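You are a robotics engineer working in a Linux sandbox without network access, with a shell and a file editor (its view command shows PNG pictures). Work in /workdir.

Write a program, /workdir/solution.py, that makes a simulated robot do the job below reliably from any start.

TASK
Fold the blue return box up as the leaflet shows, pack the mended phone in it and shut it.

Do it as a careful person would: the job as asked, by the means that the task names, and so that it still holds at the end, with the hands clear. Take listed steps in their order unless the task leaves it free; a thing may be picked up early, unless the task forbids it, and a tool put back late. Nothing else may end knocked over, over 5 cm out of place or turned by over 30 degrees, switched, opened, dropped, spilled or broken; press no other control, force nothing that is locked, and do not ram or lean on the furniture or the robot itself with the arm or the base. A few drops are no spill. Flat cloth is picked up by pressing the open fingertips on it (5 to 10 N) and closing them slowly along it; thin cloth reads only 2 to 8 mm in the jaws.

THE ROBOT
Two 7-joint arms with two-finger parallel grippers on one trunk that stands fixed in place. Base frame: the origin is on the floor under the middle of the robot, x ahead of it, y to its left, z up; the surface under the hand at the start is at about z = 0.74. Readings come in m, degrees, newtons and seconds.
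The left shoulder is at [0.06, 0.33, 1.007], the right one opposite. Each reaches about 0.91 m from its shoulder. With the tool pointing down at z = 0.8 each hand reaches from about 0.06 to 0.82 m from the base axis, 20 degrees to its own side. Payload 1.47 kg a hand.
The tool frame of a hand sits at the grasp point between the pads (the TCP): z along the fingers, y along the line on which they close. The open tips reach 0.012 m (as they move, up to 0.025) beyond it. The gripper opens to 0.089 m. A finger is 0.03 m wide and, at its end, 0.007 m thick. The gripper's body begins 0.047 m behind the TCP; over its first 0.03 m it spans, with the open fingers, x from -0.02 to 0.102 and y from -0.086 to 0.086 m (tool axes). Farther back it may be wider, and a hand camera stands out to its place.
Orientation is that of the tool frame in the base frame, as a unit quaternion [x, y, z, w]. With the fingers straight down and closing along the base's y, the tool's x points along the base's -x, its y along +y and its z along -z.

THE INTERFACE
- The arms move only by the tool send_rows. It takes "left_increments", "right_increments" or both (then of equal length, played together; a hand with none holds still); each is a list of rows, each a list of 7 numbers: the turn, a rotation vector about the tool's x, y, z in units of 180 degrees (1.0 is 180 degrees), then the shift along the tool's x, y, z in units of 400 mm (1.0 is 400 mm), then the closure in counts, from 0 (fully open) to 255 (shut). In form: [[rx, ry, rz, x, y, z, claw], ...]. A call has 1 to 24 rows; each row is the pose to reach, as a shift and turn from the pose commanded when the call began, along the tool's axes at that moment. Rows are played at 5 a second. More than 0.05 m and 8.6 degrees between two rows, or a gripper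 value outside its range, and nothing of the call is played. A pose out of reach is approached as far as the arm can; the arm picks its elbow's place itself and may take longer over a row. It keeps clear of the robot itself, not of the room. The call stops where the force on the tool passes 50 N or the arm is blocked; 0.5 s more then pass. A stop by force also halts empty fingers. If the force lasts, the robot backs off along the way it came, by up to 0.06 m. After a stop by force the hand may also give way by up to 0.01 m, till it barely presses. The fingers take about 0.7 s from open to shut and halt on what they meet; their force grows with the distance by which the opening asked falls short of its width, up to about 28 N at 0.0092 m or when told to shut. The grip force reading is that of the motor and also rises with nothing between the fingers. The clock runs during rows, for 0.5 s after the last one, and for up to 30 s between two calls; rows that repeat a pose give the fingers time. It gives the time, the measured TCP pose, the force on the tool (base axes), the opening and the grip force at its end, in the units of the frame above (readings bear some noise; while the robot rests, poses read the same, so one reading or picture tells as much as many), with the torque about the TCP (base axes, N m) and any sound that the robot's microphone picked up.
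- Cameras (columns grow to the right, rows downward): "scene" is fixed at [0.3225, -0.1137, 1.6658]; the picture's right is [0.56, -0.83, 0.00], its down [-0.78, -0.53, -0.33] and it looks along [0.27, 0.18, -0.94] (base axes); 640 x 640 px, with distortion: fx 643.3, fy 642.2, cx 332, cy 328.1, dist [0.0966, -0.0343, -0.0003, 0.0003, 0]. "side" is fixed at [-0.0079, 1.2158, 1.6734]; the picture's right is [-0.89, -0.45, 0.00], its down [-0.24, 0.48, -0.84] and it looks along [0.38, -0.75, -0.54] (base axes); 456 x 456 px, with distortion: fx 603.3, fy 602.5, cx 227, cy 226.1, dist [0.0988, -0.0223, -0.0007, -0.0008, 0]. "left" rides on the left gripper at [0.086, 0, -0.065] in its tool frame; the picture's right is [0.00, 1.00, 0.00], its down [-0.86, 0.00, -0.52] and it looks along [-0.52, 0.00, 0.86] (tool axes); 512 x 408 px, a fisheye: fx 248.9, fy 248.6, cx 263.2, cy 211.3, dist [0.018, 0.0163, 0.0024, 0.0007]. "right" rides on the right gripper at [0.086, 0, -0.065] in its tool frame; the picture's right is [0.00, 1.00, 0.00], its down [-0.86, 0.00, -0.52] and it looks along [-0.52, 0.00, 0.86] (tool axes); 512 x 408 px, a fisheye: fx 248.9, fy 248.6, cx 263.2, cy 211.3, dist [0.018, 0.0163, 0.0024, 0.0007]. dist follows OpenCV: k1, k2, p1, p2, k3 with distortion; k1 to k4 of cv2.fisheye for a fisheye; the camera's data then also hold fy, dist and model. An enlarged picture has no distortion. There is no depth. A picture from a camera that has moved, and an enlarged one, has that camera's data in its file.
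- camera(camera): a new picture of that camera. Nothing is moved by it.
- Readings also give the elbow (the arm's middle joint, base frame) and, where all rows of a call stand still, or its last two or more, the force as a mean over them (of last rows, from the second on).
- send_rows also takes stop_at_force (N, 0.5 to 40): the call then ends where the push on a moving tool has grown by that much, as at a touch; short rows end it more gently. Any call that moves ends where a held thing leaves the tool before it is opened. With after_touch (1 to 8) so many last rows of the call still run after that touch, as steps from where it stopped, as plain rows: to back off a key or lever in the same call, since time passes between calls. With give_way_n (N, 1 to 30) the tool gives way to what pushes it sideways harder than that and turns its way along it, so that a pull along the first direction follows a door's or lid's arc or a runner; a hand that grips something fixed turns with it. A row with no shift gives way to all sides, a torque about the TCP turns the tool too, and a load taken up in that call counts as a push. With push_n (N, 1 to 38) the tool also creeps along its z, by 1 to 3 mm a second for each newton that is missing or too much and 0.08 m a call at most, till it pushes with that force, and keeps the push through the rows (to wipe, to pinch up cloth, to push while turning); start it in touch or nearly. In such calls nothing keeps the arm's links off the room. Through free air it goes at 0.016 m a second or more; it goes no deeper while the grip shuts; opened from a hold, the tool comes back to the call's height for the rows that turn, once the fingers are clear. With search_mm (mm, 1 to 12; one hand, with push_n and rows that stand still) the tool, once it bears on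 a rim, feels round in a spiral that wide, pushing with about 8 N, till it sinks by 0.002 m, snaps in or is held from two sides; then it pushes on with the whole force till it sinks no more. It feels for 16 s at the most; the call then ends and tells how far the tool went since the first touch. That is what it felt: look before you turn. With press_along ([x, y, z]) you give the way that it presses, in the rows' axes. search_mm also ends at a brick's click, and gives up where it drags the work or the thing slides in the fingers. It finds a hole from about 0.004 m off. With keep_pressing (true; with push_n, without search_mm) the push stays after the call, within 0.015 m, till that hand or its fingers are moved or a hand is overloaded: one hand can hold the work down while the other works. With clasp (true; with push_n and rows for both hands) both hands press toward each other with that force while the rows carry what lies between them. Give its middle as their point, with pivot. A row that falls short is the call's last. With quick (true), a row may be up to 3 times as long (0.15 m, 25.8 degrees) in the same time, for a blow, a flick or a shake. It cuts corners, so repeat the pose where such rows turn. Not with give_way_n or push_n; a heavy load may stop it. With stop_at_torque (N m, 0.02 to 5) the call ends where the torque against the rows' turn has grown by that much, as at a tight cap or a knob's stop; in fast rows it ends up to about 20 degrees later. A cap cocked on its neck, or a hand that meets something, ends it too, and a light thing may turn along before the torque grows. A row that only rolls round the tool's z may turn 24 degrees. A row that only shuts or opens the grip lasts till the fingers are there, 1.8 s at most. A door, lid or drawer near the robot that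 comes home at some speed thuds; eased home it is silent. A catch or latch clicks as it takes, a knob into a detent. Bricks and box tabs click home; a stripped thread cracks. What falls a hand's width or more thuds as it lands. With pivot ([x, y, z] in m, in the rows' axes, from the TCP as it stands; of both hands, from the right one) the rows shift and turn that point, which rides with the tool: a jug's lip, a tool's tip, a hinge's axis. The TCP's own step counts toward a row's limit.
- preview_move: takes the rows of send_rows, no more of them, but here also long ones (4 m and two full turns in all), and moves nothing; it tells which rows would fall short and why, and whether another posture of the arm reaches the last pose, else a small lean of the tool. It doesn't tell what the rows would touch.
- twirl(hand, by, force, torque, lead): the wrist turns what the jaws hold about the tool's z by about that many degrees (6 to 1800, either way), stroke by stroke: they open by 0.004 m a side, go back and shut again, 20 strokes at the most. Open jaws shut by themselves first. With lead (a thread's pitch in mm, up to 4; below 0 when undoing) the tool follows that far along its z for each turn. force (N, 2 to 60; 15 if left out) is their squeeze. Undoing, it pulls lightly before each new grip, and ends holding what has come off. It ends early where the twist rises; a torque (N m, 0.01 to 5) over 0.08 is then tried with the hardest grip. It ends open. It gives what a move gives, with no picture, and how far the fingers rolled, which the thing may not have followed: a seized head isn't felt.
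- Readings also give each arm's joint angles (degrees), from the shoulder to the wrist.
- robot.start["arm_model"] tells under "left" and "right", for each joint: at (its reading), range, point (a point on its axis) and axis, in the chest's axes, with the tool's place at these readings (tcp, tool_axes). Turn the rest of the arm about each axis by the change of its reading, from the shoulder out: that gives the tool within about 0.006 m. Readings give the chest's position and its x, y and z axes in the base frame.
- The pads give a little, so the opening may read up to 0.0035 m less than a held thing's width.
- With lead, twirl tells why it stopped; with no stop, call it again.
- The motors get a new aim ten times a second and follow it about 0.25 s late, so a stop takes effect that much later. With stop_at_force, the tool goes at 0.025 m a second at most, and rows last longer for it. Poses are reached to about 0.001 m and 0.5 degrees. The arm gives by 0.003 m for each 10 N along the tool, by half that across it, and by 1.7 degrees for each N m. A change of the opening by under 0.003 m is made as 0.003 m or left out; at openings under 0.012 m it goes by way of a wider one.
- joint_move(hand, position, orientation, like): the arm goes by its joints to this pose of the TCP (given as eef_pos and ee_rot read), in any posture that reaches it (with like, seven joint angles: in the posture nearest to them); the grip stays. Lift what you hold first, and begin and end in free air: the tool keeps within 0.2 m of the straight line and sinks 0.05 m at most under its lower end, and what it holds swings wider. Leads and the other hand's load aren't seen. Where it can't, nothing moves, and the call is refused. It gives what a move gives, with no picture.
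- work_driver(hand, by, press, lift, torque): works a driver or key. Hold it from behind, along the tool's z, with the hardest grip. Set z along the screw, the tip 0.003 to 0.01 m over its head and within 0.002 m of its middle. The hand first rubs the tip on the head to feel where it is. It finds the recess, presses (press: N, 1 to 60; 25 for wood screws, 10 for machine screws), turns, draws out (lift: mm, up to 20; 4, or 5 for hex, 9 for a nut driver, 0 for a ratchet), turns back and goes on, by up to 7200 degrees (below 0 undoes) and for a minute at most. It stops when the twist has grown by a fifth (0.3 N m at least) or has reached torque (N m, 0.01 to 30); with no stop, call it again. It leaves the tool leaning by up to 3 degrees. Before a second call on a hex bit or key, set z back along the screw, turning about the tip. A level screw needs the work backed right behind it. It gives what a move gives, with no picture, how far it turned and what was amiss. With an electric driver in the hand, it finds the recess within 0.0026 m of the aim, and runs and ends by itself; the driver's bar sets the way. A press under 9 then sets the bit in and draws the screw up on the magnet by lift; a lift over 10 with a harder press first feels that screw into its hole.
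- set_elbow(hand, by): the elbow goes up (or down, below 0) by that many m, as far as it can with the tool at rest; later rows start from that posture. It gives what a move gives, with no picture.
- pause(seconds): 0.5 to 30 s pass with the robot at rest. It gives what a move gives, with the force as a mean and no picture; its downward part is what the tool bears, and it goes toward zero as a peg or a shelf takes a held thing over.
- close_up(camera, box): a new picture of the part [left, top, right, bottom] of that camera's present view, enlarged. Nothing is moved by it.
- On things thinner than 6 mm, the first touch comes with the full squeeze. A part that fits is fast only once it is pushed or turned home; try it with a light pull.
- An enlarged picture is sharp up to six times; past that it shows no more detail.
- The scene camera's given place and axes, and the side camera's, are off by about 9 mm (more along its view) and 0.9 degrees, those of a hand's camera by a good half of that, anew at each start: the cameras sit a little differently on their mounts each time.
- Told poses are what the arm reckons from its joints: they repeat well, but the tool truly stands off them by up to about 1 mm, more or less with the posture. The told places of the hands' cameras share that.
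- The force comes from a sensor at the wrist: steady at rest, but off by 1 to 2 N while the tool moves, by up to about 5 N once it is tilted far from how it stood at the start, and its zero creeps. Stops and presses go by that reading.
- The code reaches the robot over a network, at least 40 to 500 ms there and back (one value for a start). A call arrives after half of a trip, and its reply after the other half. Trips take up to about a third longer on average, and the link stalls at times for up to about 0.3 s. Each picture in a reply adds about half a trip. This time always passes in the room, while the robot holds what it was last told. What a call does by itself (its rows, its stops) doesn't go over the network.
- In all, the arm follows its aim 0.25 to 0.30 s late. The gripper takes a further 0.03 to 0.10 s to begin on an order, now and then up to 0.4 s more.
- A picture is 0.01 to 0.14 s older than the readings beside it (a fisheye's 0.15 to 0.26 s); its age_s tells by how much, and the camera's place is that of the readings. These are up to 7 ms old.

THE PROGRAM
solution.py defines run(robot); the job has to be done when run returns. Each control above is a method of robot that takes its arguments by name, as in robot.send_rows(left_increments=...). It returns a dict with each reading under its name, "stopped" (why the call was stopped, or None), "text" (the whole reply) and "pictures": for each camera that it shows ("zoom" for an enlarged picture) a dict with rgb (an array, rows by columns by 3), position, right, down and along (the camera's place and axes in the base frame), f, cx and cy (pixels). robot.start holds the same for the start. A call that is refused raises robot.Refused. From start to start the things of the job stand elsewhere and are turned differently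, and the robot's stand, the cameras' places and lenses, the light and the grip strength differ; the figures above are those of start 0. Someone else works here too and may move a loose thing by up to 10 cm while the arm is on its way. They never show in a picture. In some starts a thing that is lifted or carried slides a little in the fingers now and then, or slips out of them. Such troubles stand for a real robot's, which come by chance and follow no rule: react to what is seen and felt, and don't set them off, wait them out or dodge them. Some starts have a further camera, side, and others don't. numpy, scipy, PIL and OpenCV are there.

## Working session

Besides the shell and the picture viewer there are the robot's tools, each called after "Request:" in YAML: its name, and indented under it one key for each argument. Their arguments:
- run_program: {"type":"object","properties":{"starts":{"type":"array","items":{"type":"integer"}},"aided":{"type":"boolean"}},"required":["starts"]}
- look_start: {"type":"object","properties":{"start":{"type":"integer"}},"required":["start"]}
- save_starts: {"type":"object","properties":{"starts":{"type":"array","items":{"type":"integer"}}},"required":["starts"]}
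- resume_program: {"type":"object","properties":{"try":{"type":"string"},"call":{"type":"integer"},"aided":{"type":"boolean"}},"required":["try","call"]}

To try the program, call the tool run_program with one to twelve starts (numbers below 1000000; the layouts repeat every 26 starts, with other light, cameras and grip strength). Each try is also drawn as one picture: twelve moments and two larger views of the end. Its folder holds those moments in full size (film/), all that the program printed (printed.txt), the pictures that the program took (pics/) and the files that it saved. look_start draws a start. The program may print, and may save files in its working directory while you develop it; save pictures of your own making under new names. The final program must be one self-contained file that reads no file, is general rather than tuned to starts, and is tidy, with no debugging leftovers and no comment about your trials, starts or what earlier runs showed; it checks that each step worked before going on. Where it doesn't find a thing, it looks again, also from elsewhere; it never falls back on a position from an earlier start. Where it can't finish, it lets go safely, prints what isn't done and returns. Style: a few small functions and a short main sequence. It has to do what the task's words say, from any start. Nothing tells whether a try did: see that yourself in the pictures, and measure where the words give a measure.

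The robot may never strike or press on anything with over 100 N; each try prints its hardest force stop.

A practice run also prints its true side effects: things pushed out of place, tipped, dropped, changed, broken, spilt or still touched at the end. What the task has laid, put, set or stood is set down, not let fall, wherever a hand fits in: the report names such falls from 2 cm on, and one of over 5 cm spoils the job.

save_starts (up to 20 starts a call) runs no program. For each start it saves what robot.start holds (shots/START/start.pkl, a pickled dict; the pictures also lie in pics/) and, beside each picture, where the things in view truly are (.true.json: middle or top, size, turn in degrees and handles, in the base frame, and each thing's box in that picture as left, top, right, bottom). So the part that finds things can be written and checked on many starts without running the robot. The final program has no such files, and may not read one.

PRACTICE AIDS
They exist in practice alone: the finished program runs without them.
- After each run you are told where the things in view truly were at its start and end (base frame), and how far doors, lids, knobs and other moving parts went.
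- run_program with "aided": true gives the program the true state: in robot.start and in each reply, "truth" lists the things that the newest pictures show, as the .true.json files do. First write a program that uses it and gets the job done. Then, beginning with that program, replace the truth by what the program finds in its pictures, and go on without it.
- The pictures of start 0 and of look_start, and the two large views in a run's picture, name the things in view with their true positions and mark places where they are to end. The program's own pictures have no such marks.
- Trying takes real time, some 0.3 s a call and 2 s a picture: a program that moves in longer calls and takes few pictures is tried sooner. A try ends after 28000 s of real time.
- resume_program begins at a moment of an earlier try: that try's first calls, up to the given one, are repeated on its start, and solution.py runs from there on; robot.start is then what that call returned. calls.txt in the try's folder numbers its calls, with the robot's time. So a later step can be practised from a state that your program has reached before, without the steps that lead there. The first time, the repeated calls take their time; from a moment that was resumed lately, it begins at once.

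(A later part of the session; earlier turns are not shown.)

```bash
cd /workdir; ls; ls src dev; ls runs | tail -8; cat mk.sh
```

```text
__pycache__
dev
mk.sh
pics
runs
shots
solution.py
src
src_v1
start0
dev:
all0.png
all1.png
all2.png
cam.py
d1.py
d2.py
e1.py
e2.py
e3.py
e4.py
e5.py
e6.py
film.py
geo.py
h1.py
ik.py
ik2.py
l1.py
l2.py
l3.py
lib.py
mont.py
o1.py
ortho.png
p1.py
room.py
v.png
w1.py
w2.py
w3.py
w4.py
w5.py
w6.py
w7.py
w8.py
wall.py
x1.py
x2.py
x3.py

src:
a_rig.py
c_place.py
d_fold.py
e_sides.py
f_pack.py
z_dev.py
060_start9
061_start9
062_start9
063_start15
063_start5
063_start9
064_start5
065_start9
#!/bin/sh
cd /workdir; cat src/[a-y]_*.py src/z_dev.py "$@" > solution.py; python3 -m py_compile solution.py
```

```bash
cd /workdir; cat src/a_rig.py src/c_place.py
```

```text
import re

import cv2
import numpy as np
from scipy.spatial.transform import Rotation

TABLE = 740.0                      # all lengths are in mm, all angles in degrees
UP = np.array([0.0, 0.0, 1.0])
SIDE = {'left': 1, 'right': -1}
OTHER = {'left': 'right', 'right': 'left'}
WIDE = 88.8


class Trouble(Exception):
    """A step did not work and cannot be made good."""


def sin(a):
    return np.sin(np.radians(a))


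def cos(a):
    return np.cos(np.radians(a))


def wrap(a, period=360):
    return (a + period / 2) % period - period / 2


def turn(axis, angle):
    return Rotation.from_rotvec(np.asarray(axis, float) * np.radians(angle)).as_matrix()


def pointing_down(heading):
    """Tool axes with the fingers down and the hand camera toward this heading."""
    return turn(UP, heading) @ np.diag([1.0, -1.0, -1.0])


def reach(width):
    """How far the fingertips stand beyond the TCP at this opening."""
    return np.interp(width, [0, 10, 20, 40, 60, 75, WIDE], [24.6, 25.1, 25.2, 24.1, 20.9, 16.8, 12.1])


def tips_at(point, axes, width):
    """The pose (TCP, axes, opening) with the middle of the fingertips at this point."""
    return np.asarray(point, float) - axes[:, 2] * reach(width), axes, width


class Rig:
    """The two arms, driven by absolute poses."""

    def __init__(self, robot):
        self.robot, self.aim, self.clicks = robot, {}, 0
        self.note(robot.start)
        for hand in SIDE:
            self.aim[hand] = (*self.pose(hand), self.width(hand) * (self.width(hand) > 2))

    def note(self, reply):
        self.read = reply
        self.clicks += str(reply.get('heard')).count('click')
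        return reply

    def pose(self, hand):
        return 1000 * np.array(self.read[hand + '_eef_pos']), Rotation.from_quat(self.read[hand + '_ee_rot']).as_matrix()

    def width(self, hand):
        return 1000 * self.read[hand + '_gripper_width']

    def force(self, hand):
        return np.array(self.read[hand + '_ft_force'])

    def tips(self, hand):
        point, axes = self.pose(hand)
        return point + axes[:, 2] * reach(self.width(hand))

    def settle(self, hand):
        self.aim[hand] = (*self.pose(hand), self.aim[hand][2])

    def steps(self, hand, way, step, swing, gape):
        out, (p0, r0, w0) = [], self.aim[hand]
        for p, r, w in way:
            spin = Rotation.from_matrix(r0.T @ r).as_rotvec()
            n = int(max(np.linalg.norm(p - p0) / step, np.degrees(np.linalg.norm(spin)) / swing, abs(w - w0) / gape)) + 1
            out += [(p0 + (p - p0) * k, r0 @ Rotation.from_rotvec(spin * k).as_matrix(), w0 + (w - w0) * k)
                    for k in np.arange(1, n + 1) / n]
            p0, r0, w0 = p, r, w
        return out

    def rows(self, hand, poses):
        p0, r0, _ = self.aim[hand]
        return [[*(Rotation.from_matrix(r0.T @ r).as_rotvec() / np.pi).tolist(), *(r0.T @ (p - p0) / 400).tolist(),
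                 float(np.clip(255 * (1 - w / WIDE), 0, 255))] for p, r, w in poses]

    def move(self, ways, step=35, swing=8, gape=25, along=-UP, laden=False, **options):
        """Run each hand through its poses; gives the reason if the move was stopped.

        Card that snaps away from the pads is reported as lost; that stops only a laden move."""
        while True:
            runs = {hand: self.steps(hand, way, step, swing, gape) for hand, way in ways.items()}
            count = done = min(max(map(len, runs.values())), 24)
            part = {hand: (run + run[-1:] * count)[:count] for hand, run in runs.items()}
            if 'push_n' in options:
                options['press_along'] = (self.aim[next(iter(ways))][1].T @ along).tolist()
            stop = self.note(self.robot.send_rows(**{h + '_increments': self.rows(h, p) for h, p in part.items()}, **options))['stopped']
            for hand in part:
                self.aim[hand] = part[hand][-1]
            if stop and 'left the tool' in stop and not laden:
                done, stop = int(re.search(r'row (\d+)', stop).group(1)), None
            if self.read['stopped'] or 'push_n' in options:
                for hand in part:
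                    self.aim[hand] = (*self.pose(hand), part[hand][done - 1][2])
            if stop or not self.read['stopped'] and all(len(run) <= done for run in runs.values()):
                return stop
            ways = {hand: run[done:] or run[-1:] for hand, run in runs.items()}

    def go(self, hand, *way, **options):
        return self.move({hand: way}, **options)

    def shifted(self, hand, by, width=None):
        point, axes, opening = self.aim[hand]
        return point + by, axes, opening if width is None else width

    def rest(self, hand):
        """Stand still in free air for a steady reading."""
        self.go(hand, *[self.aim[hand]] * 2)
        self.settle(hand)

    def rise(self, hands, by):
        """Lift the hands off whatever they press on."""
        ways = {hand: [self.shifted(hand, UP * by)] for hand in hands}
        for _ in range(2):
            self.move(ways, step=20)
            for hand in hands:
                self.settle(hand)

    def heading(self, hand):
        """Where the hand camera points, counted along the wrist's free range."""
        axes = self.aim[hand][1]
        upright = Rotation.align_vectors([-UP], [axes[:, 2]])[0].apply(axes[:, 0])
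        middle = -20 * SIDE[hand]
        return middle + wrap(np.degrees(np.arctan2(upright[1], upright[0])) - middle)

    def swing(self, hand, point, heading, width):
        """Poses that take the fingertips to a point while the wrist turns to a heading."""
        start, begin = self.aim[hand][0], self.heading(hand)
        goal = tips_at(point, pointing_down(heading), width)[0]
        n = int(abs(heading - begin) / 45) + 1
        return [(start + (goal - start) * k, pointing_down(begin + (heading - begin) * k), width)
                for k in np.arange(1, n + 1) / n]


class Box:
    """The box's frame: the middle of its floor on the table, x along its length, y toward the lid."""

    def __init__(self, x, y, yaw):
        self.centre, self.yaw, self.axes = np.array([x, y, TABLE]), yaw, turn(UP, yaw)

    def at(self, points):
        return self.centre + np.asarray(points, float) @ self.axes.T

    def local(self, points):
        return (np.asarray(points, float) - self.centre) @ self.axes


class Lane:
    """One hand's view of a box that lies about square to the robot.

    s runs from the box's middle out to the hand's own side, v away from the robot and z up."""

    def __init__(self, box, hand, v=0):
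        self.box, self.hand, self.v = box, hand, v
        self.skew = wrap(box.yaw, 90)
        self.ahead = turn(UP, self.skew)[:, 0]
        self.out = SIDE[hand] * turn(UP, self.skew)[:, 1]

    def pose(self, s, z, lean=0, width=0, pad=0, v=None, pitch=0):
        """Fingertips at (s, z), the tool leaning outward; pad +1 or -1 puts the outer or inner pad there."""
        axes = turn(np.cross(UP, self.ahead), pitch) @ turn(np.cross(UP, self.out), lean) @ pointing_down(self.skew)
        across = -axes[:, 1] * SIDE[self.hand]
        point = self.box.centre + self.out * s + self.ahead * (self.v if v is None else v) + UP * z
        return tips_at(point - across * pad * width / 2, axes, width)

    def crosswise(self, s, z, lean, width, v):
        """Like pose, with the jaws closing along v and the hand camera inward."""
        axes = turn(np.cross(UP, self.out), lean) @ pointing_down(self.skew - 90 * SIDE[self.hand])
        return tips_at(self.box.centre + self.out * s + self.ahead * v + UP * z, axes, width)

    def tilted(self, pose, angle, about=(-56.4, 49.8)):
        """A pose swung toward the robot about a hinge that runs along s through (v, z)."""
        hinge, axes = self.box.centre + self.ahead * about[0] + UP * about[1], turn(np.cross(self.ahead, UP), angle)
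        return hinge + axes @ (pose[0] - hinge), axes @ pose[1], pose[2]

    def where(self, rig, pad=0):
        """(s, z) of the fingertips as measured."""
        point = rig.tips(self.hand) - rig.pose(self.hand)[1][:, 1] * SIDE[self.hand] * pad * rig.width(self.hand) / 2
        return (point - self.box.centre) @ self.out, point[2] - TABLE


def park(rig, hand):
    """Bring a hand to its own side, high up, with the elbow up and the wrist in mid range."""
    point, axes, _ = tips_at([450, 230 * SIDE[hand], TABLE + 230], pointing_down(0), 0)
    like = np.array([-35, -10, 10, 125, 0, 65, -20]) * [SIDE[hand], 1, SIDE[hand], 1, 1, 1, SIDE[hand]]
    rig.note(rig.robot.joint_move(hand=hand, position=(point / 1000).tolist(), like=like.tolist(),
                                  orientation=Rotation.from_matrix(axes).as_quat().tolist()))
    rig.settle(hand)
HALF_OUTLINE = [(0, -93.5), (8, -96.5), (11, -104.5), (96.5, -104.5), (122, -100), (149, -87), (149, -56), (201.5, -51.5),
                (201.5, 51.5), (149, 56), (149, 87), (122, 100), (96.5, 104.7), (88, 105), (99, 112), (110, 123), (128, 156),
                (128, 197), (88, 211), (83.5, 214.3), (83.5, 240), (80, 250), (71, 257.5), (61, 260)]
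OUTLINE = np.array(HALF_OUTLINE + [(-x, y) for x, y in HALF_OUTLINE[:0:-1]], np.float32)
MIDDLE = np.array([0.0, 45.0, 0.0])


def stroke(rig, box, by, shift):
    """Press two fingertips on the flat blank and turn and slide it about its middle."""
    middle, arms = box.at(MIDDLE), {}
    for hand in SIDE:
        outward = SIDE[hand] * turn(UP, -by / 2)[:, 1]
        radius = next(r for r in range(125, 0, -5)
                      if cv2.pointPolygonTest(OUTLINE, box.local(middle + r * outward)[:2].tolist(), True) > 24)
        arms[hand] = radius * outward

    def pose(hand, k, z):
        return tips_at(middle + k * shift + turn(UP, k * by) @ arms[hand] + UP * z, pointing_down((k - 0.5) * by), 0)

    rig.move({hand: [pose(hand, 0, 45), pose(hand, 0, 10)] for hand in SIDE})
    rig.move({hand: [pose(hand, 0, -1)] * 3 for hand in SIDE}, step=4)
    log(rig, f'stroke {by:.0f} {shift} F={rig.force("left")[2]:.1f} {rig.force("right")[2]:.1f}', None, 'x')
    rig.move({hand: [pose(hand, k, -1) for k in (*np.linspace(0, 1, 9)[1:], 1)] for hand in SIDE}, step=15)
    rig.rise(SIDE, 45)


def square_up(rig, eyes, depth):
    """Bring the flat blank in front of the robot with its lid to the left."""
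    spot = np.array([depth, 50, TABLE])
    for _ in range(14):
        box = eyes.box()
        by, shift = wrap(-box.yaw), spot - box.at(MIDDLE)
        if abs(by) < 5 and np.linalg.norm(shift) < 18:
            return
        if np.linalg.norm(shift) > 45:
            by = 0
        stroke(rig, box, np.clip(1.25 * by, -60, 60), 1.15 * shift)
    raise Trouble('the blank could not be slid into place')


def phone_pose(point, heading, z, width):
    """Fingertips at this height across the phone; far out the tool leans so that the arm reaches."""
    away = (point - [60, -330, 0]) * [1, 1, 0]
    distance = np.linalg.norm(away)
    lean = turn(np.cross(away / distance, UP), np.clip((distance - 680) / 4.5, 0, 20))
    return tips_at([point[0], point[1], TABLE + z], lean @ pointing_down(heading), max(width, 50))[:2] + (width,)


def take_phone(rig, eyes):
    """Grip the phone across its middle and lift it just off the table."""
    seen = eyes.phone()
    for _ in range(6):
        point, heading = seen[0], 10 + wrap(seen[1] - 10, 180)
        rig.go('right', *rig.swing('right', rig.tips('right') * [1, 1, 0] + UP * max(rig.tips('right')[2], TABLE + 110), rig.heading('right'), 84))
        rig.go('right', phone_pose(point, heading, 110, 84), phone_pose(point, heading, 45, 84))
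        seen = eyes.phone()
        if np.linalg.norm(seen[0] - point) > 10 or abs(wrap(seen[1] - heading, 180)) > 10:
            continue
        point, heading = seen[0], heading + wrap(seen[1] - heading, 180)
        rig.go('right', phone_pose(point, heading, 26, 84))
        if not rig.go('right', phone_pose(point, heading, 5, 84), stop_at_force=5):
            rig.go('right', phone_pose(point, heading, 5, 56), *[phone_pose(point, heading, 5, 30)] * 2, gape=10)
            rig.go('right', phone_pose(point, heading, 17, 30), step=8, laden=True)
            log(rig, f'phone {rig.width("right"):.1f}', Lane(Box(*point[:2], 0), 'right'), 'x')
            if 44 < rig.width('right') < 54:
                return
        rig.go('right', rig.shifted('right', 0, 84))
        rig.rise(['right'], 90)
        seen = eyes.phone()
    raise Trouble('the phone could not be picked up')


def set_phone(rig, way, floor):
    """Carry the phone through these (point, heading, height) and set it down; tells whether it stayed in the fingers."""
    point, heading, _ = way[-1]
    lost = rig.go('right', *[phone_pose(*stop, 30) for stop in way], phone_pose(point, heading, floor + 17, 30), step=25, laden=True)
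    if lost or rig.width('right') < 44:
        rig.go('right', rig.shifted('right', 0, 62))
        rig.rise(['right'], 60)
        return False
    rig.go('right', phone_pose(point, heading, floor + 2, 30), stop_at_force=2.5)
    log(rig, 'set down', Lane(Box(*point[:2], 0), 'right'), 'x')
    rig.go('right', rig.shifted('right', 0, 62), gape=10)
    rig.rise(['right'], 80)
    return True


def clear_phone(rig, eyes, depth):
    """Lay the phone to the right of the room that the blank needs."""
    for _ in range(4):
        point, heading = eyes.phone()
        if point[1] + 59 * abs(sin(heading)) + 25 * abs(cos(heading)) < -240:
            return
        take_phone(rig, eyes)
        set_phone(rig, [(np.array([depth + 20, -295, TABLE]), 0, 17)], 0)
    raise Trouble('the phone could not be moved out of the way')
```

```bash
cd /workdir; cat src/d_fold.py src/e_sides.py
```

```text
def hold(rig, lane, s, force=16, lean=30, v=None, above=9):
    """Keep the card pressed on the table with shut fingertips."""
    hand = lane.hand
    rig.go(hand, lane.pose(s, 75, lean, v=v), lane.pose(s, above, lean, v=v))
    toward = np.array([60, 330 * SIDE[hand], 0]) - rig.tips(hand) * [1, 1, 0]
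    if above > 9:
        rig.go(hand, *[rig.aim[hand]] * 8, push_n=force / 2)
    rig.go(hand, *[rig.aim[hand]] * 9, push_n=force, keep_pressing=True, along=0.4 * toward / np.linalg.norm(toward) - UP)
    log(rig, 'hold', lane, K)


def raise_edge(rig, lane, edge, force, path):
    """Catch a flat panel's edge with one finger pad and swing it up, so that it stays a little raised.

    The path gives how far inward and upward the pad goes, and the tool's lean."""
    hand = lane.hand

    def pad(s, z, lean=6):
        return lane.pose(s, z, lean, 45, 1)

    rig.go(hand, pad(edge + 8, 60), pad(edge + 8, 7), step=25)
    rig.rest(hand)
    zero, z = rig.force(hand), -1
    for _ in range(6):
        rig.go(hand, *[pad(edge + 8, z)] * 3, step=4)
        excess = (rig.force(hand) - zero)[2] - 3
        log(rig, f'table {z:.1f}', lane, K, 1)
        if abs(excess) < 1.5:
            break
        z += excess / 2
    s = edge - force / 2
    for _ in range(6):
        rig.go(hand, *[pad(s, z)] * 3, step=3)
        felt = rig.force(hand) - zero
        missing = force + 0.3 * felt[2] - felt @ lane.out
        log(rig, f'edge {s:.1f}', lane, K, 1)
        if missing < 1:
            break
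        s -= min(missing * 0.7, 3.5)
    z = lane.where(rig, 1)[1]
    rig.go(hand, *[pad(s - inward, z + up, lean) for inward, up, lean in path], step=7)
    log(rig, 'lifted', lane, K, 1)
    s, z = lane.where(rig, 1)
    rig.go(hand, pad(s + 20, z + 12, 30), lane.pose(edge + 25, max(z + 12, 50), 35), step=15)


def slip_under(rig, lane, edge, depth=8, lean=35):
    """Put the shut fingertips under a raised edge."""
    rig.go(lane.hand, lane.pose(edge + 25, 55, lean), lane.pose(edge + 20, 18, lean), step=20)
    rig.settle(lane.hand)
    rig.go(lane.hand, lane.pose(edge + 18, 6, lean), step=10)
    log(rig, 'rest', lane, K)
    rig.go(lane.hand, lane.pose(edge - depth, 6, lean), step=8)


def behind(lane, hinge, radius, angle, lean=35, base=1.5):
    """The pose in which the shut fingertips bear on the outside of a panel that stands at this angle."""
    return lane.pose(hinge + radius * cos(angle) + 1.5 * sin(angle) + 6.5 * cos(lean),
                     base + radius * sin(angle) - 1.5 * cos(angle) - 6.5 * sin(lean), lean)


def crease(rig, lane, begin, angle, lean, radius):
    """Push a long wall over to this angle, let the fold set, and back away."""
    hand, goal = lane.hand, behind(lane, 56.4, radius, angle, lean)
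    stop = rig.go(hand, *[behind(lane, 56.4, radius, a, lean) for a in np.linspace(begin, angle, 20)], goal, step=10)
    for _ in range(4):
        log(rig, 'over', lane, K); log(rig, '  holder', Lane(lane.box, OTHER[hand]), 'x')
        lag = goal[0] - rig.pose(hand)[0]
        if stop or np.linalg.norm(lag) < 1.2:
            break
        stop = rig.go(hand, *[rig.shifted(hand, lag)] * 2, step=4)
    if not stop:
        rig.note(rig.robot.pause(seconds=12))
    log(rig, 'held', lane, K)
    rig.go(hand, *[behind(lane, 56.4, radius, a, lean) for a in (125, 105, 90)], lane.pose(112, 35, lean), step=12)
    rig.go(hand, lane.pose(230, 45, lean) if hand == 'left' else lane.pose(130, 60, lean), step=25)
    rig.rise([OTHER[hand]], 85)
    log(rig, 'off', lane, K)


def set_wall(rig, eyes, hand, wall, grip, push, enough):
    """Overbend a wall that the hand holds upright, again if need be, till it stands by itself."""
    angle, lean, radius = push
    lane = Lane(eyes.box(), hand, grip['v'])
    for _ in range(4):
        rig.go(hand, behind(lane, 56.4, radius, 85, lean), step=12)
        crease(rig, lane, 85, angle, lean, radius)
        lane = Lane(eyes.box(), hand, grip['v'])
        if lane.box.angles[wall] > enough:
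            return
        hold(rig, Lane(lane.box, OTHER[hand]), above=25, **grip)
        rig.go(hand, lane.pose(112, 30, lean), behind(lane, 56.4, radius, 55, lean), step=20)
        lane = Lane(eyes.box(), hand, grip['v'])
    raise Trouble(f'the {wall} does not stay up')


def pinch_wall(rig, hand, box, grip, heading):
    """Take an upright wall from above at this point of the box."""
    rig.go(hand, *rig.swing(hand, box.at(grip) + 60 * UP, heading, 45))
    rig.go(hand, tips_at(box.at(grip), pointing_down(heading), 45), step=20)
    rig.go(hand, tips_at(box.at(grip), pointing_down(heading), 0), gape=12)
    log(rig, f'pinched {rig.width(hand):.1f}', None, K)


def swivel(rig, hand, box, goal):
    """Slide and turn the box to the goal by the wall that the hand holds."""
    by, (point, axes, _) = wrap(goal.yaw - box.yaw), rig.aim[hand]
    rig.go(hand, *[(box.centre + k * (goal.centre - box.centre) + turn(UP, k * by) @ (point - box.centre), turn(UP, k * by) @ axes, 0)
                   for k in np.linspace(0, 1, 13)[1:]], step=25)
    log(rig, 'swivelled', None, K)


def let_go(rig, hand, by=75):
    rig.go(hand, rig.shifted(hand, 0, 35), gape=12)
    rig.go(hand, rig.shifted(hand, by * UP), step=25)


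def raise_front(rig, eyes):
    box, grip = eyes.box(), dict(s=-8, force=15, lean=35, v=-32)
    left, right = Lane(box, 'left', -32), Lane(box, 'right', -32)
    rig.go('right', *rig.swing('right', box.at((-32, -125, 80)), left.skew, 0))
    hold(rig, left, 82, 18, 15)
    raise_edge(rig, right, 104.5, 6, ((3, 28, 10), (10.5, 55, 15), (23, 80, 19), (35, 96, 23), (48, 110, 26)))
    slip_under(rig, right, 104.5, 10)
    rig.rise(['left'], 45)
    hold(rig, left, above=25, **grip)
    rig.go('right', *[behind(right, 56.4, 36, a) for a in (35, 50, 65, 80)], step=10)
    set_wall(rig, eyes, 'right', 'front wall', grip, (150, 35, 36), 84)


def raise_back(rig, eyes):
    box, grip = eyes.box(), dict(s=16, force=13, lean=15, v=-15)
    left, right = Lane(box, 'left', -15), Lane(box, 'right', -15)
    rig.go('left', left.pose(120, 130, 30), left.pose(290, 120, 35))
    rig.go('right', right.pose(120, 100, 30), right.pose(15, 100, 15))
    hold(rig, right, above=25, **grip)
    left = Lane(eyes.box(), 'left', -15)
    slip_under(rig, left, 260, 14, 45)
    rig.go('left', *[behind(left, 56.4, np.interp(a, [60, 88], [186, 165]), a, 50) for a in (8, 15, 22, 30, 40, 50, 60, 70, 80, 88)], step=25)
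    log(rig, 'lid up', left, K)
    set_wall(rig, eyes, 'left', 'back wall', grip, (138, 48, 49), 72)
    rig.go('left', left.pose(270, 120, 20), step=25)
def fold_ear(rig, lane, end):
    """Sweep an ear in well past square; end is +1 for the front wall's ear and -1 for the back wall's."""
    def pose(s, inward, z=17):
        return lane.pose(s, z, 50, v=end * (56.4 - inward))

    back = -66 if end > 0 else -48
    rig.go(lane.hand, pose(165, back, 65), pose(150, back, 25), pose(123, back), step=25)
    rig.go(lane.hand, *[pose(*p) for p in ((123, -5), (120, 10), (113, 25), (101, 36), (85, 38), (76, 37), (70, 36))], step=10)
    log(rig, 'ear', lane, K)
    rig.note(rig.robot.pause(seconds=5))
    rig.go(lane.hand, pose(76, 37, 15), pose(85, 38, 13), pose(101, 36, 11), pose(113, 32, 10), pose(130, 30, 12), pose(160, 30, 65), step=12)
    log(rig, 'off', lane, K)


def roll_wall(rig, lane):
    """Stand the outer wall up, roll the inner wall over the ears and pinch it home.

    The inner fingertip first bears close to the fold, so that both of its creases bend."""
    hand = lane.hand

    def tip(*points):
        return [lane.pose(s, z, lean, width, -1) for s, z, lean, width in points]

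    rig.go(hand, lane.pose(225, 100, 35), lane.pose(225, 30, 35), lane.pose(210, 18, 35), step=25)
    rig.go(hand, *tip((187, 9, 35, 0), (178, 22, 35, 0), (156, 37, 35, 0), (130, 52, 38, 0), (113, 57, 40, 0), (101, 57, 40, 0)), step=12)
    log(rig, 'rising', lane, K, -1)
    rig.go(hand, *tip((92, 49, 38, 0), (88, 45, 25, 0), *[(87, 41, 10, 0)] * 3), step=4, swing=5)
    log(rig, 'corner', lane, K, -1)
    rig.go(hand, *tip((82, 47, 10, 28), (80, 40, 5, 28), (77, 30, 0, 28), (75, 18, 0, 28), (74, 9, 0, 28)), step=4, gape=5)
    log(rig, 'rolled', lane, K, -1)
    rig.go(hand, lane.pose(93, 8, 0, 22), lane.pose(95, 10, 0, 12), step=5, gape=4)
    log(rig, 'closing', lane, K)
    rig.go(hand, *[lane.pose(95, 11)] * 3, step=3)
    log(rig, 'closed', lane, K)
    rig.go(hand, lane.pose(95, 11, 0, 36), gape=6)
    rig.go(hand, lane.pose(95, 70, 0, 36), step=20)
    log(rig, 'free', lane, K)


def clamp_back(rig, lane):
    """Pinch the end of the back wall, which stands it upright, and press the box on the table."""
    hand = lane.hand
    rig.go(hand, *rig.swing(hand, lane.pose(200, 120, v=-58)[0], lane.skew - 90 * SIDE[hand], 50))
    rig.go(hand, lane.crosswise(170, 70, 58, 50, -58), lane.crosswise(82, 18, 58, 50, -58), step=20)
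    log(rig, 'astride', lane, K)
    rig.go(hand, lane.crosswise(82, 18, 58, 0, -56.4), gape=8)
    rig.go(hand, *[lane.crosswise(82, 15, 58, 0, -56.4)] * 3, step=3)
    log(rig, 'clamped', lane, K)


def unclamp(rig, lane):
    rig.go(lane.hand, lane.crosswise(82, 18, 58, 30, -56.4), gape=10)
    rig.go(lane.hand, lane.crosswise(170, 70, 58, 30, -56.4), lane.crosswise(200, 130, 0, 0, -40))


def fold_side(rig, eyes, hand):
    lane, clicks = Lane(eyes.box(), hand), rig.clicks
    rig.go(hand, *rig.swing(hand, lane.pose(190, 130)[0], lane.skew, 0))
    fold_ear(rig, lane, 1)
    fold_ear(rig, lane, -1)
    lane = Lane(eyes.box(), hand)
    raise_edge(rig, lane, 201.5, 5, ((2, 10, 9), (6.5, 20, 13), (14, 30, 22), (25, 40, 32), (37, 50, 35), (49, 60, 35), (62, 70, 32)))
    lane = Lane(eyes.box(), hand, -12)
    roll_wall(rig, lane)
    if rig.clicks < clicks + 2:
        rig.go(hand, lane.pose(91, 66), *[lane.pose(91, 42)] * 3, step=5)
        log(rig, 'pressed', lane, K)
        rig.go(hand, lane.pose(95, 66))
    if rig.clicks < clicks + 2:
        raise Trouble(f'the side wall on the {hand} did not click home')


def hold_side(rig, lane):
    """Pinch a finished side wall and press it on the table."""
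    rig.go(lane.hand, *rig.swing(lane.hand, lane.pose(95, 60)[0] + 25 * UP, lane.skew, 36))
    rig.go(lane.hand, lane.pose(95, 24, 0, 36), step=20)
    rig.go(lane.hand, lane.pose(95, 24), *[lane.pose(95, 20)] * 3, gape=10)
    log(rig, 'holds', lane, K)


def turn_box(rig, eyes, depth):
    box = eyes.box()
    pinch_wall(rig, 'right', box, (-60, -58, 18), box.yaw)
    swivel(rig, 'right', box, Box(depth, 65, 90))


def fold_sides(rig, eyes):
    left = Lane(eyes.box(), 'left')
    clamp_back(rig, left)
    let_go(rig, 'right', 110)
    fold_side(rig, eyes, 'right')
    hold_side(rig, Lane(eyes.box(), 'right'))
    unclamp(rig, left)
    fold_side(rig, eyes, 'left')
    let_go(rig, 'right', 110)
```

```bash
cd /workdir; cat src/f_pack.py src/z_dev.py dev/x1.py dev/x3.py
```

```text
def take_flap(rig, lane, tilt, height):
    """Pinch the leaning lid from above, this far up from its hinge."""
    def pose(s, d, width):
        return lane.tilted(lane.crosswise(s, 49.8 + d, 20, width, -56.4), tilt)

    rig.go(lane.hand, *rig.swing(lane.hand, lane.pose(110, 240, v=-110)[0], lane.skew - 90 * SIDE[lane.hand], 70))
    rig.go(lane.hand, pose(60, 185, 70), pose(35, height, 70), step=25)
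    log(rig, 'astride', lane, K)
    rig.go(lane.hand, pose(35, height, 0), gape=10)
    log(rig, f'lid held {rig.width(lane.hand):.1f}', lane, K)
    return pose(35, height, 0)


def drop_flap(rig, hand):
    rig.go(hand, rig.shifted(hand, 0, 50), gape=10)
    rig.go(hand, rig.shifted(hand, -75 * rig.aim[hand][1][:, 2]), step=25)


def fold_wing(rig, lane, tilt):
    def pose(s, inward, d=64):
        return lane.tilted(lane.pose(87 + s, 49.8 + d, 45, v=inward - 56.4), tilt)

    hand = lane.hand
    rig.go(hand, *rig.swing(hand, lane.pose(200, 190, v=-80)[0], lane.skew, 0))
    rig.go(hand, pose(75, -35, 80), pose(26, -32), step=25)
    path = ((26, -5), (24, 10), (17, 24), (6, 33), (-8, 35), (-18, 35), (-25, 34))
    rig.go(hand, *[pose(*p) for p in path], step=10)
    log(rig, 'wing', lane, K)
    rig.note(rig.robot.pause(seconds=10))
    rig.go(hand, *[pose(*p) for p in path[:2:-1]], pose(30, 33), pose(80, 33, 90), step=12)
    log(rig, 'off', lane, K)


def bend_flap(rig, lane, tilt):
    """Lay the lid back by its flap, which bends the flap forward."""
    held = lane.tilted(take_flap(rig, lane, tilt, 122), -tilt)

    def pose(lid, flap):
        return lane.tilted(lane.tilted(held, -flap, (-56.4, 159.4)), lid)

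    for a, b in ((0, 0.3), (0.3, 0.6), (0.6, 1)):
        rig.go(lane.hand, *[pose(tilt + k * (68 - tilt), 105 * k) for k in np.linspace(a, b, 5)[1:]], step=12)
        log(rig, 'flap', lane, K); log(rig, '  holder', Lane(lane.box, OTHER[lane.hand]), 'x')
    rig.note(rig.robot.pause(seconds=6))
    rig.go(lane.hand, pose(60, 88), pose(52, 72), pose(43, 55), step=12)
    drop_flap(rig, lane.hand)
    log(rig, 'flap free', lane, K)


def lift_lid(rig, box):
    """Bring the lid up past upright while the other hand pinches the front wall."""
    left, right = Lane(box, 'left'), Lane(box, 'right', -35)
    rig.move({'right': [right.pose(57, 100, 0, 40), right.pose(57, 20, 0, 40)],
              'left': [left.pose(220, 170, 45), left.pose(175, 95, 55)]}, step=25)
    rig.go('right', right.pose(56.4, 20, 0, 0), right.pose(56.4, 17, 0, 0), gape=10)
    log(rig, 'front pinched', right, K)
    for part in ((32, 40, 50, 60), (70, 80, 90), (100, 110, 118)):
        rig.go('left', *[behind(left, 60, 90, a, np.interp(a, [40, 90], [55, 40]), 49.6) for a in part], step=15)
        log(rig, 'lid', left, K)
    rig.note(rig.robot.pause(seconds=4))
    rig.go('left', behind(left, 60, 90, 90, 40, 49.6), left.pose(110, 120, 40), left.pose(90, 36, 40), step=20)
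    rig.go('right', right.pose(56.4, 20, 0, 30))
    rig.go('right', right.pose(56.4, 75, 0, 30), right.pose(120, 200, 0, 50))
    log(rig, 'lid up', left, K)


def tuck_pose(lane, lid, flap, radius=27, width=36):
    """The pose with the outer fingertip on the flap and the inner one on the lid, for these angles (the lid's over level)."""
    slope = lid - flap
    s = 109.6 * cos(lid) + radius * cos(slope) - 1.5 * sin(slope)
    z = 109.6 * sin(lid) + radius * sin(slope) + 1.5 * cos(slope)
    depth = 1.5 + s * sin(lid) - z * cos(lid)
    lean = max(np.degrees(np.arcsin(min(depth / width, 1))) - lid, 0) if lid < 60 else 0
    return lane.pose(s - 59, z + 49.8, lean, width, 1)
def tuck_flap(rig, box):
    """Lower the lid with its flap curled in behind the front wall, and press it shut."""
    left, right = Lane(box, 'left'), Lane(box, 'right', -35)
    rig.go('left', left.pose(63, 36, 40), step=10)
    rig.go('right', right.pose(20, 230, 0, 36), tuck_pose(right, 88, 30), step=25)
    for part in (((80, 55), (70, 75), (62, 88)), ((55, 98), (48, 106), (42, 112)), ((36, 116), (30, 118), (25, 118)), ((21, 116), (18, 112))):
        rig.go('right', *[tuck_pose(right, *angles) for angles in part], step=8)
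        log(rig, f'tuck {part[-1]}', right, K, 1)
    s, z = right.where(rig, -1)
    rig.go('right', right.pose(s, z - 2, 0, 50, -1), gape=4, swing=5)
    rig.go('right', right.pose(s + 3, 68, 0, 50, -1), *[right.pose(s + 3, 46, 0, 50, -1)] * 3, step=4)
    log(rig, 'press', right, K, -1)
    rig.note(rig.robot.pause(seconds=15))
    rig.go('right', right.pose(s + 3, 70, 0, 50, -1), step=5)
    rig.rise(['right'], 80)
    rig.go('left', left.pose(120, 60, 40), left.pose(170, 150, 0))
    log(rig, 'shut', right, K, -1)


def fold_lid_parts(rig, eyes):
    """Bend the lid's wings and its flap, and leave the lid leaning back."""
    for hand in SIDE:
        box = eyes.box()
        take_flap(rig, Lane(box, OTHER[hand]), -box.angles['lid'], 100)
        fold_wing(rig, Lane(box, hand), -box.angles['lid'])
        drop_flap(rig, OTHER[hand])
    box = eyes.box()
    hold_side(rig, Lane(box, 'right'))
    bend_flap(rig, Lane(box, 'left'), -box.angles['lid'])
    rig.go('left', *rig.swing('left', Lane(box, 'left').pose(230, 200)[0], 0, 0))


def pack_phone(rig, eyes, depth):
    swivel(rig, 'right', eyes.box(), Box(depth, 0, 0))
    let_go(rig, 'right', 90)
    for _ in range(4):
        take_phone(rig, eyes)
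        box = eyes.box()
        if set_phone(rig, [(box.at((0, -150, 0)), box.yaw, 17), (box.at((0, -125, 0)), box.yaw, 76), (box.at((0, 0, 0)), box.yaw, 76)], 3):
            return
    raise Trouble('the phone could not be put into the box')


# ---- dev helpers
np.set_printoptions(suppress=True, precision=1, linewidth=160)
TRUTH = {}; K = 'x'
import builtins
_log = open('log.txt', 'w', buffering=1)
def print(*a, **k): builtins.print(*a, **k, file=_log)
show = builtins.print
_note = Rig.note
def _noted(self, reply):
    for t in reply.get('truth', []) or []:
        TRUTH[t['name'].replace('blue return box ', '')] = t
    if reply.get('stopped') and 'as much as was asked' not in reply['stopped']:
        print('  STOP', reply['stopped'][:400 if 'limit' in reply['stopped'] else 60], *([reply['left_ft_force'], reply['right_ft_force']] if 'limit' in reply['stopped'] else []))
    if reply.get('heard'): print('  HEARD', repr(reply['heard']))
    return _note(self, reply)
Rig.note = _noted
def true_box():
    t = TRUTH['blue return box']; b = Box(t['centre'][0] * 1000, t['centre'][1] * 1000, t['yaw'])
    if t['tilt'] > 1 and 'back wall' in TRUTH:
        p = np.array(TRUTH['back wall']['pivot']) * 1000 - b.axes @ [0, 56.4, 0]; b = Box(p[0], p[1], t['yaw'])
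    return b
def angles(keys=None):
    A = {''.join(w[0] for w in k.split()): t['now'] for k, t in TRUTH.items() if isinstance(t, dict) and 'now' in t}
    return ' '.join(f'{k}={A[k]:.0f}' for k in (keys.split() if keys else sorted(A)) if k in A and abs(A[k]) > 2)
def log(rig, tag, lane=None, keys=None, pad=0):
    t = TRUTH.get('blue return box'); s = f"{rig.read['time']:.0f}s {tag}"
    if lane:
        f = rig.force(lane.hand); a, z = lane.where(rig, pad)
        s += f" s={a:.1f} z={z:.1f} w={rig.width(lane.hand):.0f} F=({f @ lane.out:.1f},{f @ lane.ahead:.1f},{f[2]:.1f})"
    if t: s += f" [{t['centre'][0] * 1000:.0f},{t['centre'][1] * 1000:.0f},{t['yaw']:.0f},t{t['tilt']}]"
    print(s, angles(keys))
def _project(pic, P):
    d = np.asarray(P, float) / 1000 - pic['position']; X, Y, Z = d @ pic['right'], d @ pic['down'], d @ pic['along']
    if pic.get('model') == 'fisheye':
        r = np.hypot(X, Y); s = np.arctan2(r, Z) / max(r, 1e-9)
    else: s = 1 / Z
    return pic['f'] * X * s + pic['cx'], pic['f'] * Y * s + pic['cy']
def snap(rig, cam, P, half=60):
    pic = rig.robot.camera(camera=cam)['pictures'][cam]; H, W = pic['rgb'].shape[:2]
    u, v = _project(pic, P); u = np.clip(u, half, W - half); v = np.clip(v, half, H - half)
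    rig.robot.close_up(camera=cam, box=[int(u - half), int(v - half), int(u + half), int(v + half)])

class TrueEyes:
    def __init__(self, rig, noise=0):
        self.rig = rig; self.rng = np.random.default_rng(int(abs(rig.pose('left')[0][0]) * 1000)); self.noise = noise
        self.bias = self.rng.normal(size=3) * noise * [1, 1, 0.3]
    def box(self):
        b = true_box(); e = self.bias + self.rng.normal(size=3) * self.noise * [0.4, 0.4, 0.15]
        b = Box(b.centre[0] + e[0], b.centre[1] + e[1], b.yaw + e[2])
        b.angles = {k: t['now'] for k, t in TRUTH.items() if 'now' in t}
        return b
    def phone(self):
        t = TRUTH['mended phone']
        return np.array([*(1000 * np.array(t['centre'][:2])), TABLE]), t['yaw'] + 90


def staged(robot, first=0, last=99, noise=0, aims=None):
    global K
    rig = Rig(robot); eyes = TrueEyes(rig, noise)
    for h, w in (aims or {}).items(): rig.aim[h] = (*rig.pose(h), w)
    lay = eyes.box().at(MIDDLE)[0]
    near, far = (np.clip(500, lay - 83, lay - 53), np.clip(500, lay - 83, lay + 10)) if first < 2 else (lay, lay)
    steps = [('x', lambda: [park(rig, h) for h in SIDE]), ('x', lambda: clear_phone(rig, eyes, near)), ('x', lambda: square_up(rig, eyes, near)),
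             ('fw lfe', lambda: raise_front(rig, eyes)), ('fw bw l', lambda: raise_back(rig, eyes)),
             ('fw bw', lambda: turn_box(rig, eyes, far)), ('fw bw lfe lbe low lwt liw rfe rbe row rwt riw', lambda: fold_sides(rig, eyes)),
             ('l tf llw rlw', lambda: fold_lid_parts(rig, eyes)), ('l tf', lambda: pack_phone(rig, eyes, far)),
             ('l tf llw rlw', lambda: lift_lid(rig, eyes.box())), ('fw l tf llw rlw', lambda: tuck_flap(rig, eyes.box()))]
    for i, (K, step) in enumerate(steps):
        if first <= i <= last:
            try: step()
            except Trouble as e:
                print('TROUBLE', e); show('TROUBLE', i, e); break
            print(f'== {i} done {rig.read["time"]:.0f}s', angles(K))
    log(rig, 'END')
def run(robot):
    staged(robot)
def run(robot):
    staged(robot, 6, aims={'right': 0})
```

```bash
cd /workdir; cat runs/065_start9/log.txt; echo ------; cat runs/062_start9/log.txt | tail -40; echo -----; tail -50 runs/065_start9/calls.txt; cat dev/film.py dev/mont.py; ls runs/065_start9 runs/065_start9/film
```

```text
172s astride s=82.9 z=17.6 w=50 F=(1.5,-0.1,1.7) [502,65,90,t1] fw=89 bw=75 lfe=-25 rfe=-25
177s clamped s=81.5 z=16.8 w=3 F=(0.5,-0.3,10.5) [502,65,90,t0] fw=89 bw=90 lfe=-25 rfe=-25
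191s ear s=69.6 z=17.1 w=0 F=(1.6,-1.9,2.2) [501,65,90,t0] fw=88 bw=90 lfe=142 rfe=-25
200s off s=159.9 z=64.7 w=0 F=(0.8,-2.0,2.2) [501,65,90,t0] fw=88 bw=90 lfe=82 rfe=-25
206s ear s=70.1 z=16.8 w=0 F=(1.6,-1.9,1.7) [501,66,90,t0] fw=87 bw=90 lfe=82 lbe=145 rfe=-25
216s off s=159.9 z=64.3 w=0 F=(1.0,-2.0,2.1) [501,65,90,t0] fw=87 bw=90 lfe=82 lbe=84 rfe=-25
221s table -1.0 s=209.1 z=0.9 w=45 F=(0.8,-2.5,4.6) [501,65,90,t0] fw=87 bw=90 lfe=82 lbe=84 rfe=-25
223s edge 199.0 s=200.6 z=1.1 w=45 F=(2.7,-0.6,4.2) [501,65,90,t0] fw=87 bw=90 lfe=82 lbe=84 rfe=-25
224s edge 196.5 s=198.4 z=1.0 w=46 F=(3.7,-0.5,4.4) [501,65,90,t0] fw=87 bw=90 lfe=82 lbe=84 rfe=-25
225s edge 194.7 s=198.3 z=1.0 w=46 F=(5.8,-0.6,5.3) [501,65,90,t0] fw=87 bw=90 lfe=82 lbe=84 rfe=-25
230s lifted s=133.5 z=71.4 w=45 F=(2.4,-1.2,1.8) [501,68,90,t0] fw=87 bw=90 lfe=82 lbe=84 low=30 lwt=49 liw=19 rfe=-25
237s rising s=100.4 z=59.9 w=0 F=(2.3,-1.4,5.7) [502,67,90,t0] fw=87 bw=90 lfe=88 lbe=89 low=78 lwt=45 liw=15 rfe=-25
241s corner s=84.8 z=49.2 w=0 F=(1.7,-2.0,12.4) [502,67,90,t0] fw=87 bw=90 lfe=93 lbe=90 low=91 lwt=98 liw=10 rfe=-25
246s rolled s=64.2 z=19.7 w=32 F=(-5.0,2.3,12.7) [502,67,90,t0] fw=92 bw=90 lfe=91 lbe=92 low=90 lwt=98 liw=47 rfe=-25
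247s closing s=84.5 z=19.9 w=32 F=(-9.2,0.6,10.1) [501,63,90,t0] fw=91 bw=90 lfe=90 lbe=90 low=89 lwt=98 liw=48 rfe=-25
249s closed s=84.8 z=20.0 w=32 F=(-9.0,0.5,10.5) [501,63,90,t0] fw=91 bw=90 lfe=90 lbe=90 low=89 lwt=98 liw=48 rfe=-25
  STOP stopped in row 1 (right hand): the held thing left the tool;
255s free s=94.6 z=70.8 w=36 F=(0.7,-0.3,0.0) [501,63,89,t0] fw=91 bw=90 lfe=87 lbe=86 low=50 lwt=57 liw=27 rfe=-25
257s pressed s=93.6 z=48.7 w=12 F=(7.3,-2.5,12.6) [502,66,90,t0] fw=91 bw=90 lfe=85 lbe=85 low=37 lwt=98 liw=24 rfe=-25
TROUBLE the side wall on the right did not click home
258s END [501,65,90,t0] bw=90 fw=91 l=-21 lbe=86 lfe=85 liw=24 low=45 lwt=73 rfe=-25
------
-----
56 121.7 s send_rows
57 123.7 s send_rows
58 125.4 s send_rows
59 128.1 s send_rows
60 133.0 s send_rows
61 134.2 s send_rows
62 135.3 s send_rows
63 148.0 s pause
64 150.9 s send_rows
65 153.4 s send_rows
66 155.9 s send_rows
67 156.8 s send_rows
68 158.1 s send_rows
69 159.6 s send_rows
70 161.9 s send_rows
71 165.0 s send_rows
72 168.3 s send_rows
73 171.8 s send_rows
74 175.3 s send_rows
75 176.8 s send_rows
76 178.7 s send_rows
77 180.5 s send_rows
78 183.7 s send_rows
79 186.7 s send_rows
80 190.8 s send_rows
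81 196.5 s pause
82 200.0 s send_rows
83 202.7 s send_rows
84 206.4 s send_rows
85 212.1 s pause
86 215.8 s send_rows
87 218.3 s send_rows
88 219.4 s send_rows
89 220.9 s send_rows
90 222.8 s send_rows
91 224.1 s send_rows
92 225.4 s send_rows
93 229.5 s send_rows
94 231.9 s send_rows
95 233.7 s send_rows
96 237.3 s send_rows
97 240.6 s send_rows
98 245.6 s send_rows
99 247.3 s send_rows
100 248.6 s send_rows
101 250.2 s send_rows
102 252.6 s send_rows
103 254.7 s send_rows
104 257.2 s send_rows
105 258.1 s send_rows
import sys,glob,cv2,numpy as np
d=sorted(glob.glob(f'/workdir/runs/{sys.argv[1]}*'))[-1]
F=sorted(glob.glob(d+'/film/*.png')); idx=eval(sys.argv[2]) if len(sys.argv)>2 else range(len(F))
I=[]
for k in idx:
    i=cv2.imread(F[k]); i=i[:,120:520] if i.shape[1]==640 and i.shape[0]==400 else cv2.resize(i,(400,400)); i=i.copy(); cv2.putText(i,F[k].split('/')[-1][:-4],(4,16),0,0.5,(0,0,255),1); I.append(i)
c=min(4,len(I))
while len(I)%c: I.append(np.zeros_like(I[0]))
cv2.imwrite('/workdir/dev/v.png',np.vstack([np.hstack(I[i:i+c]) for i in range(0,len(I),c)]))
import sys,glob,cv2,numpy as np
# mont.py rundir pattern cols size
d=sorted(glob.glob(f'/workdir/runs/{sys.argv[1]}*'))[-1]; pat=sys.argv[2] if len(sys.argv)>2 else '*zoom'
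cols=int(sys.argv[3]) if len(sys.argv)>3 else 2; sz=int(sys.argv[4]) if len(sys.argv)>4 else 500
F=sorted(glob.glob(f'{d}/pics/{pat}.png'))
if len(sys.argv)>5: F=eval('F['+sys.argv[5]+']')
I=[]
for f in F:
    i=cv2.imread(f); s=sz/max(i.shape[:2]); i=cv2.resize(i,None,fx=s,fy=s,interpolation=cv2.INTER_AREA); o=np.zeros((sz,sz,3),np.uint8); o[:i.shape[0],:i.shape[1]]=(255*(i/255.)**0.7).astype(np.uint8)[:sz,:sz]
    cv2.putText(o,f.split('/')[-1][:-4],(4,16),0,0.5,(0,0,255),1); I.append(o)
while len(I)%cols: I.append(np.zeros_like(I[0]))
cv2.imwrite('/workdir/dev/v.png',np.vstack([np.hstack(I[i:i+cols]) for i in range(0,len(I),cols)]))
runs/065_start9:
calls.txt
film
film.png
log.txt
printed.txt
solution.py

runs/065_start9/film:
00_0s.png
01_19s.png
02_31s.png
03_47s.png
04_67s.png
05_96s.png
06_108s.png
07_133s.png
08_165s.png
09_200s.png
10_224s.png
11_258s.pngcat: runs/062_start9/log.txt: No such file or directory
```

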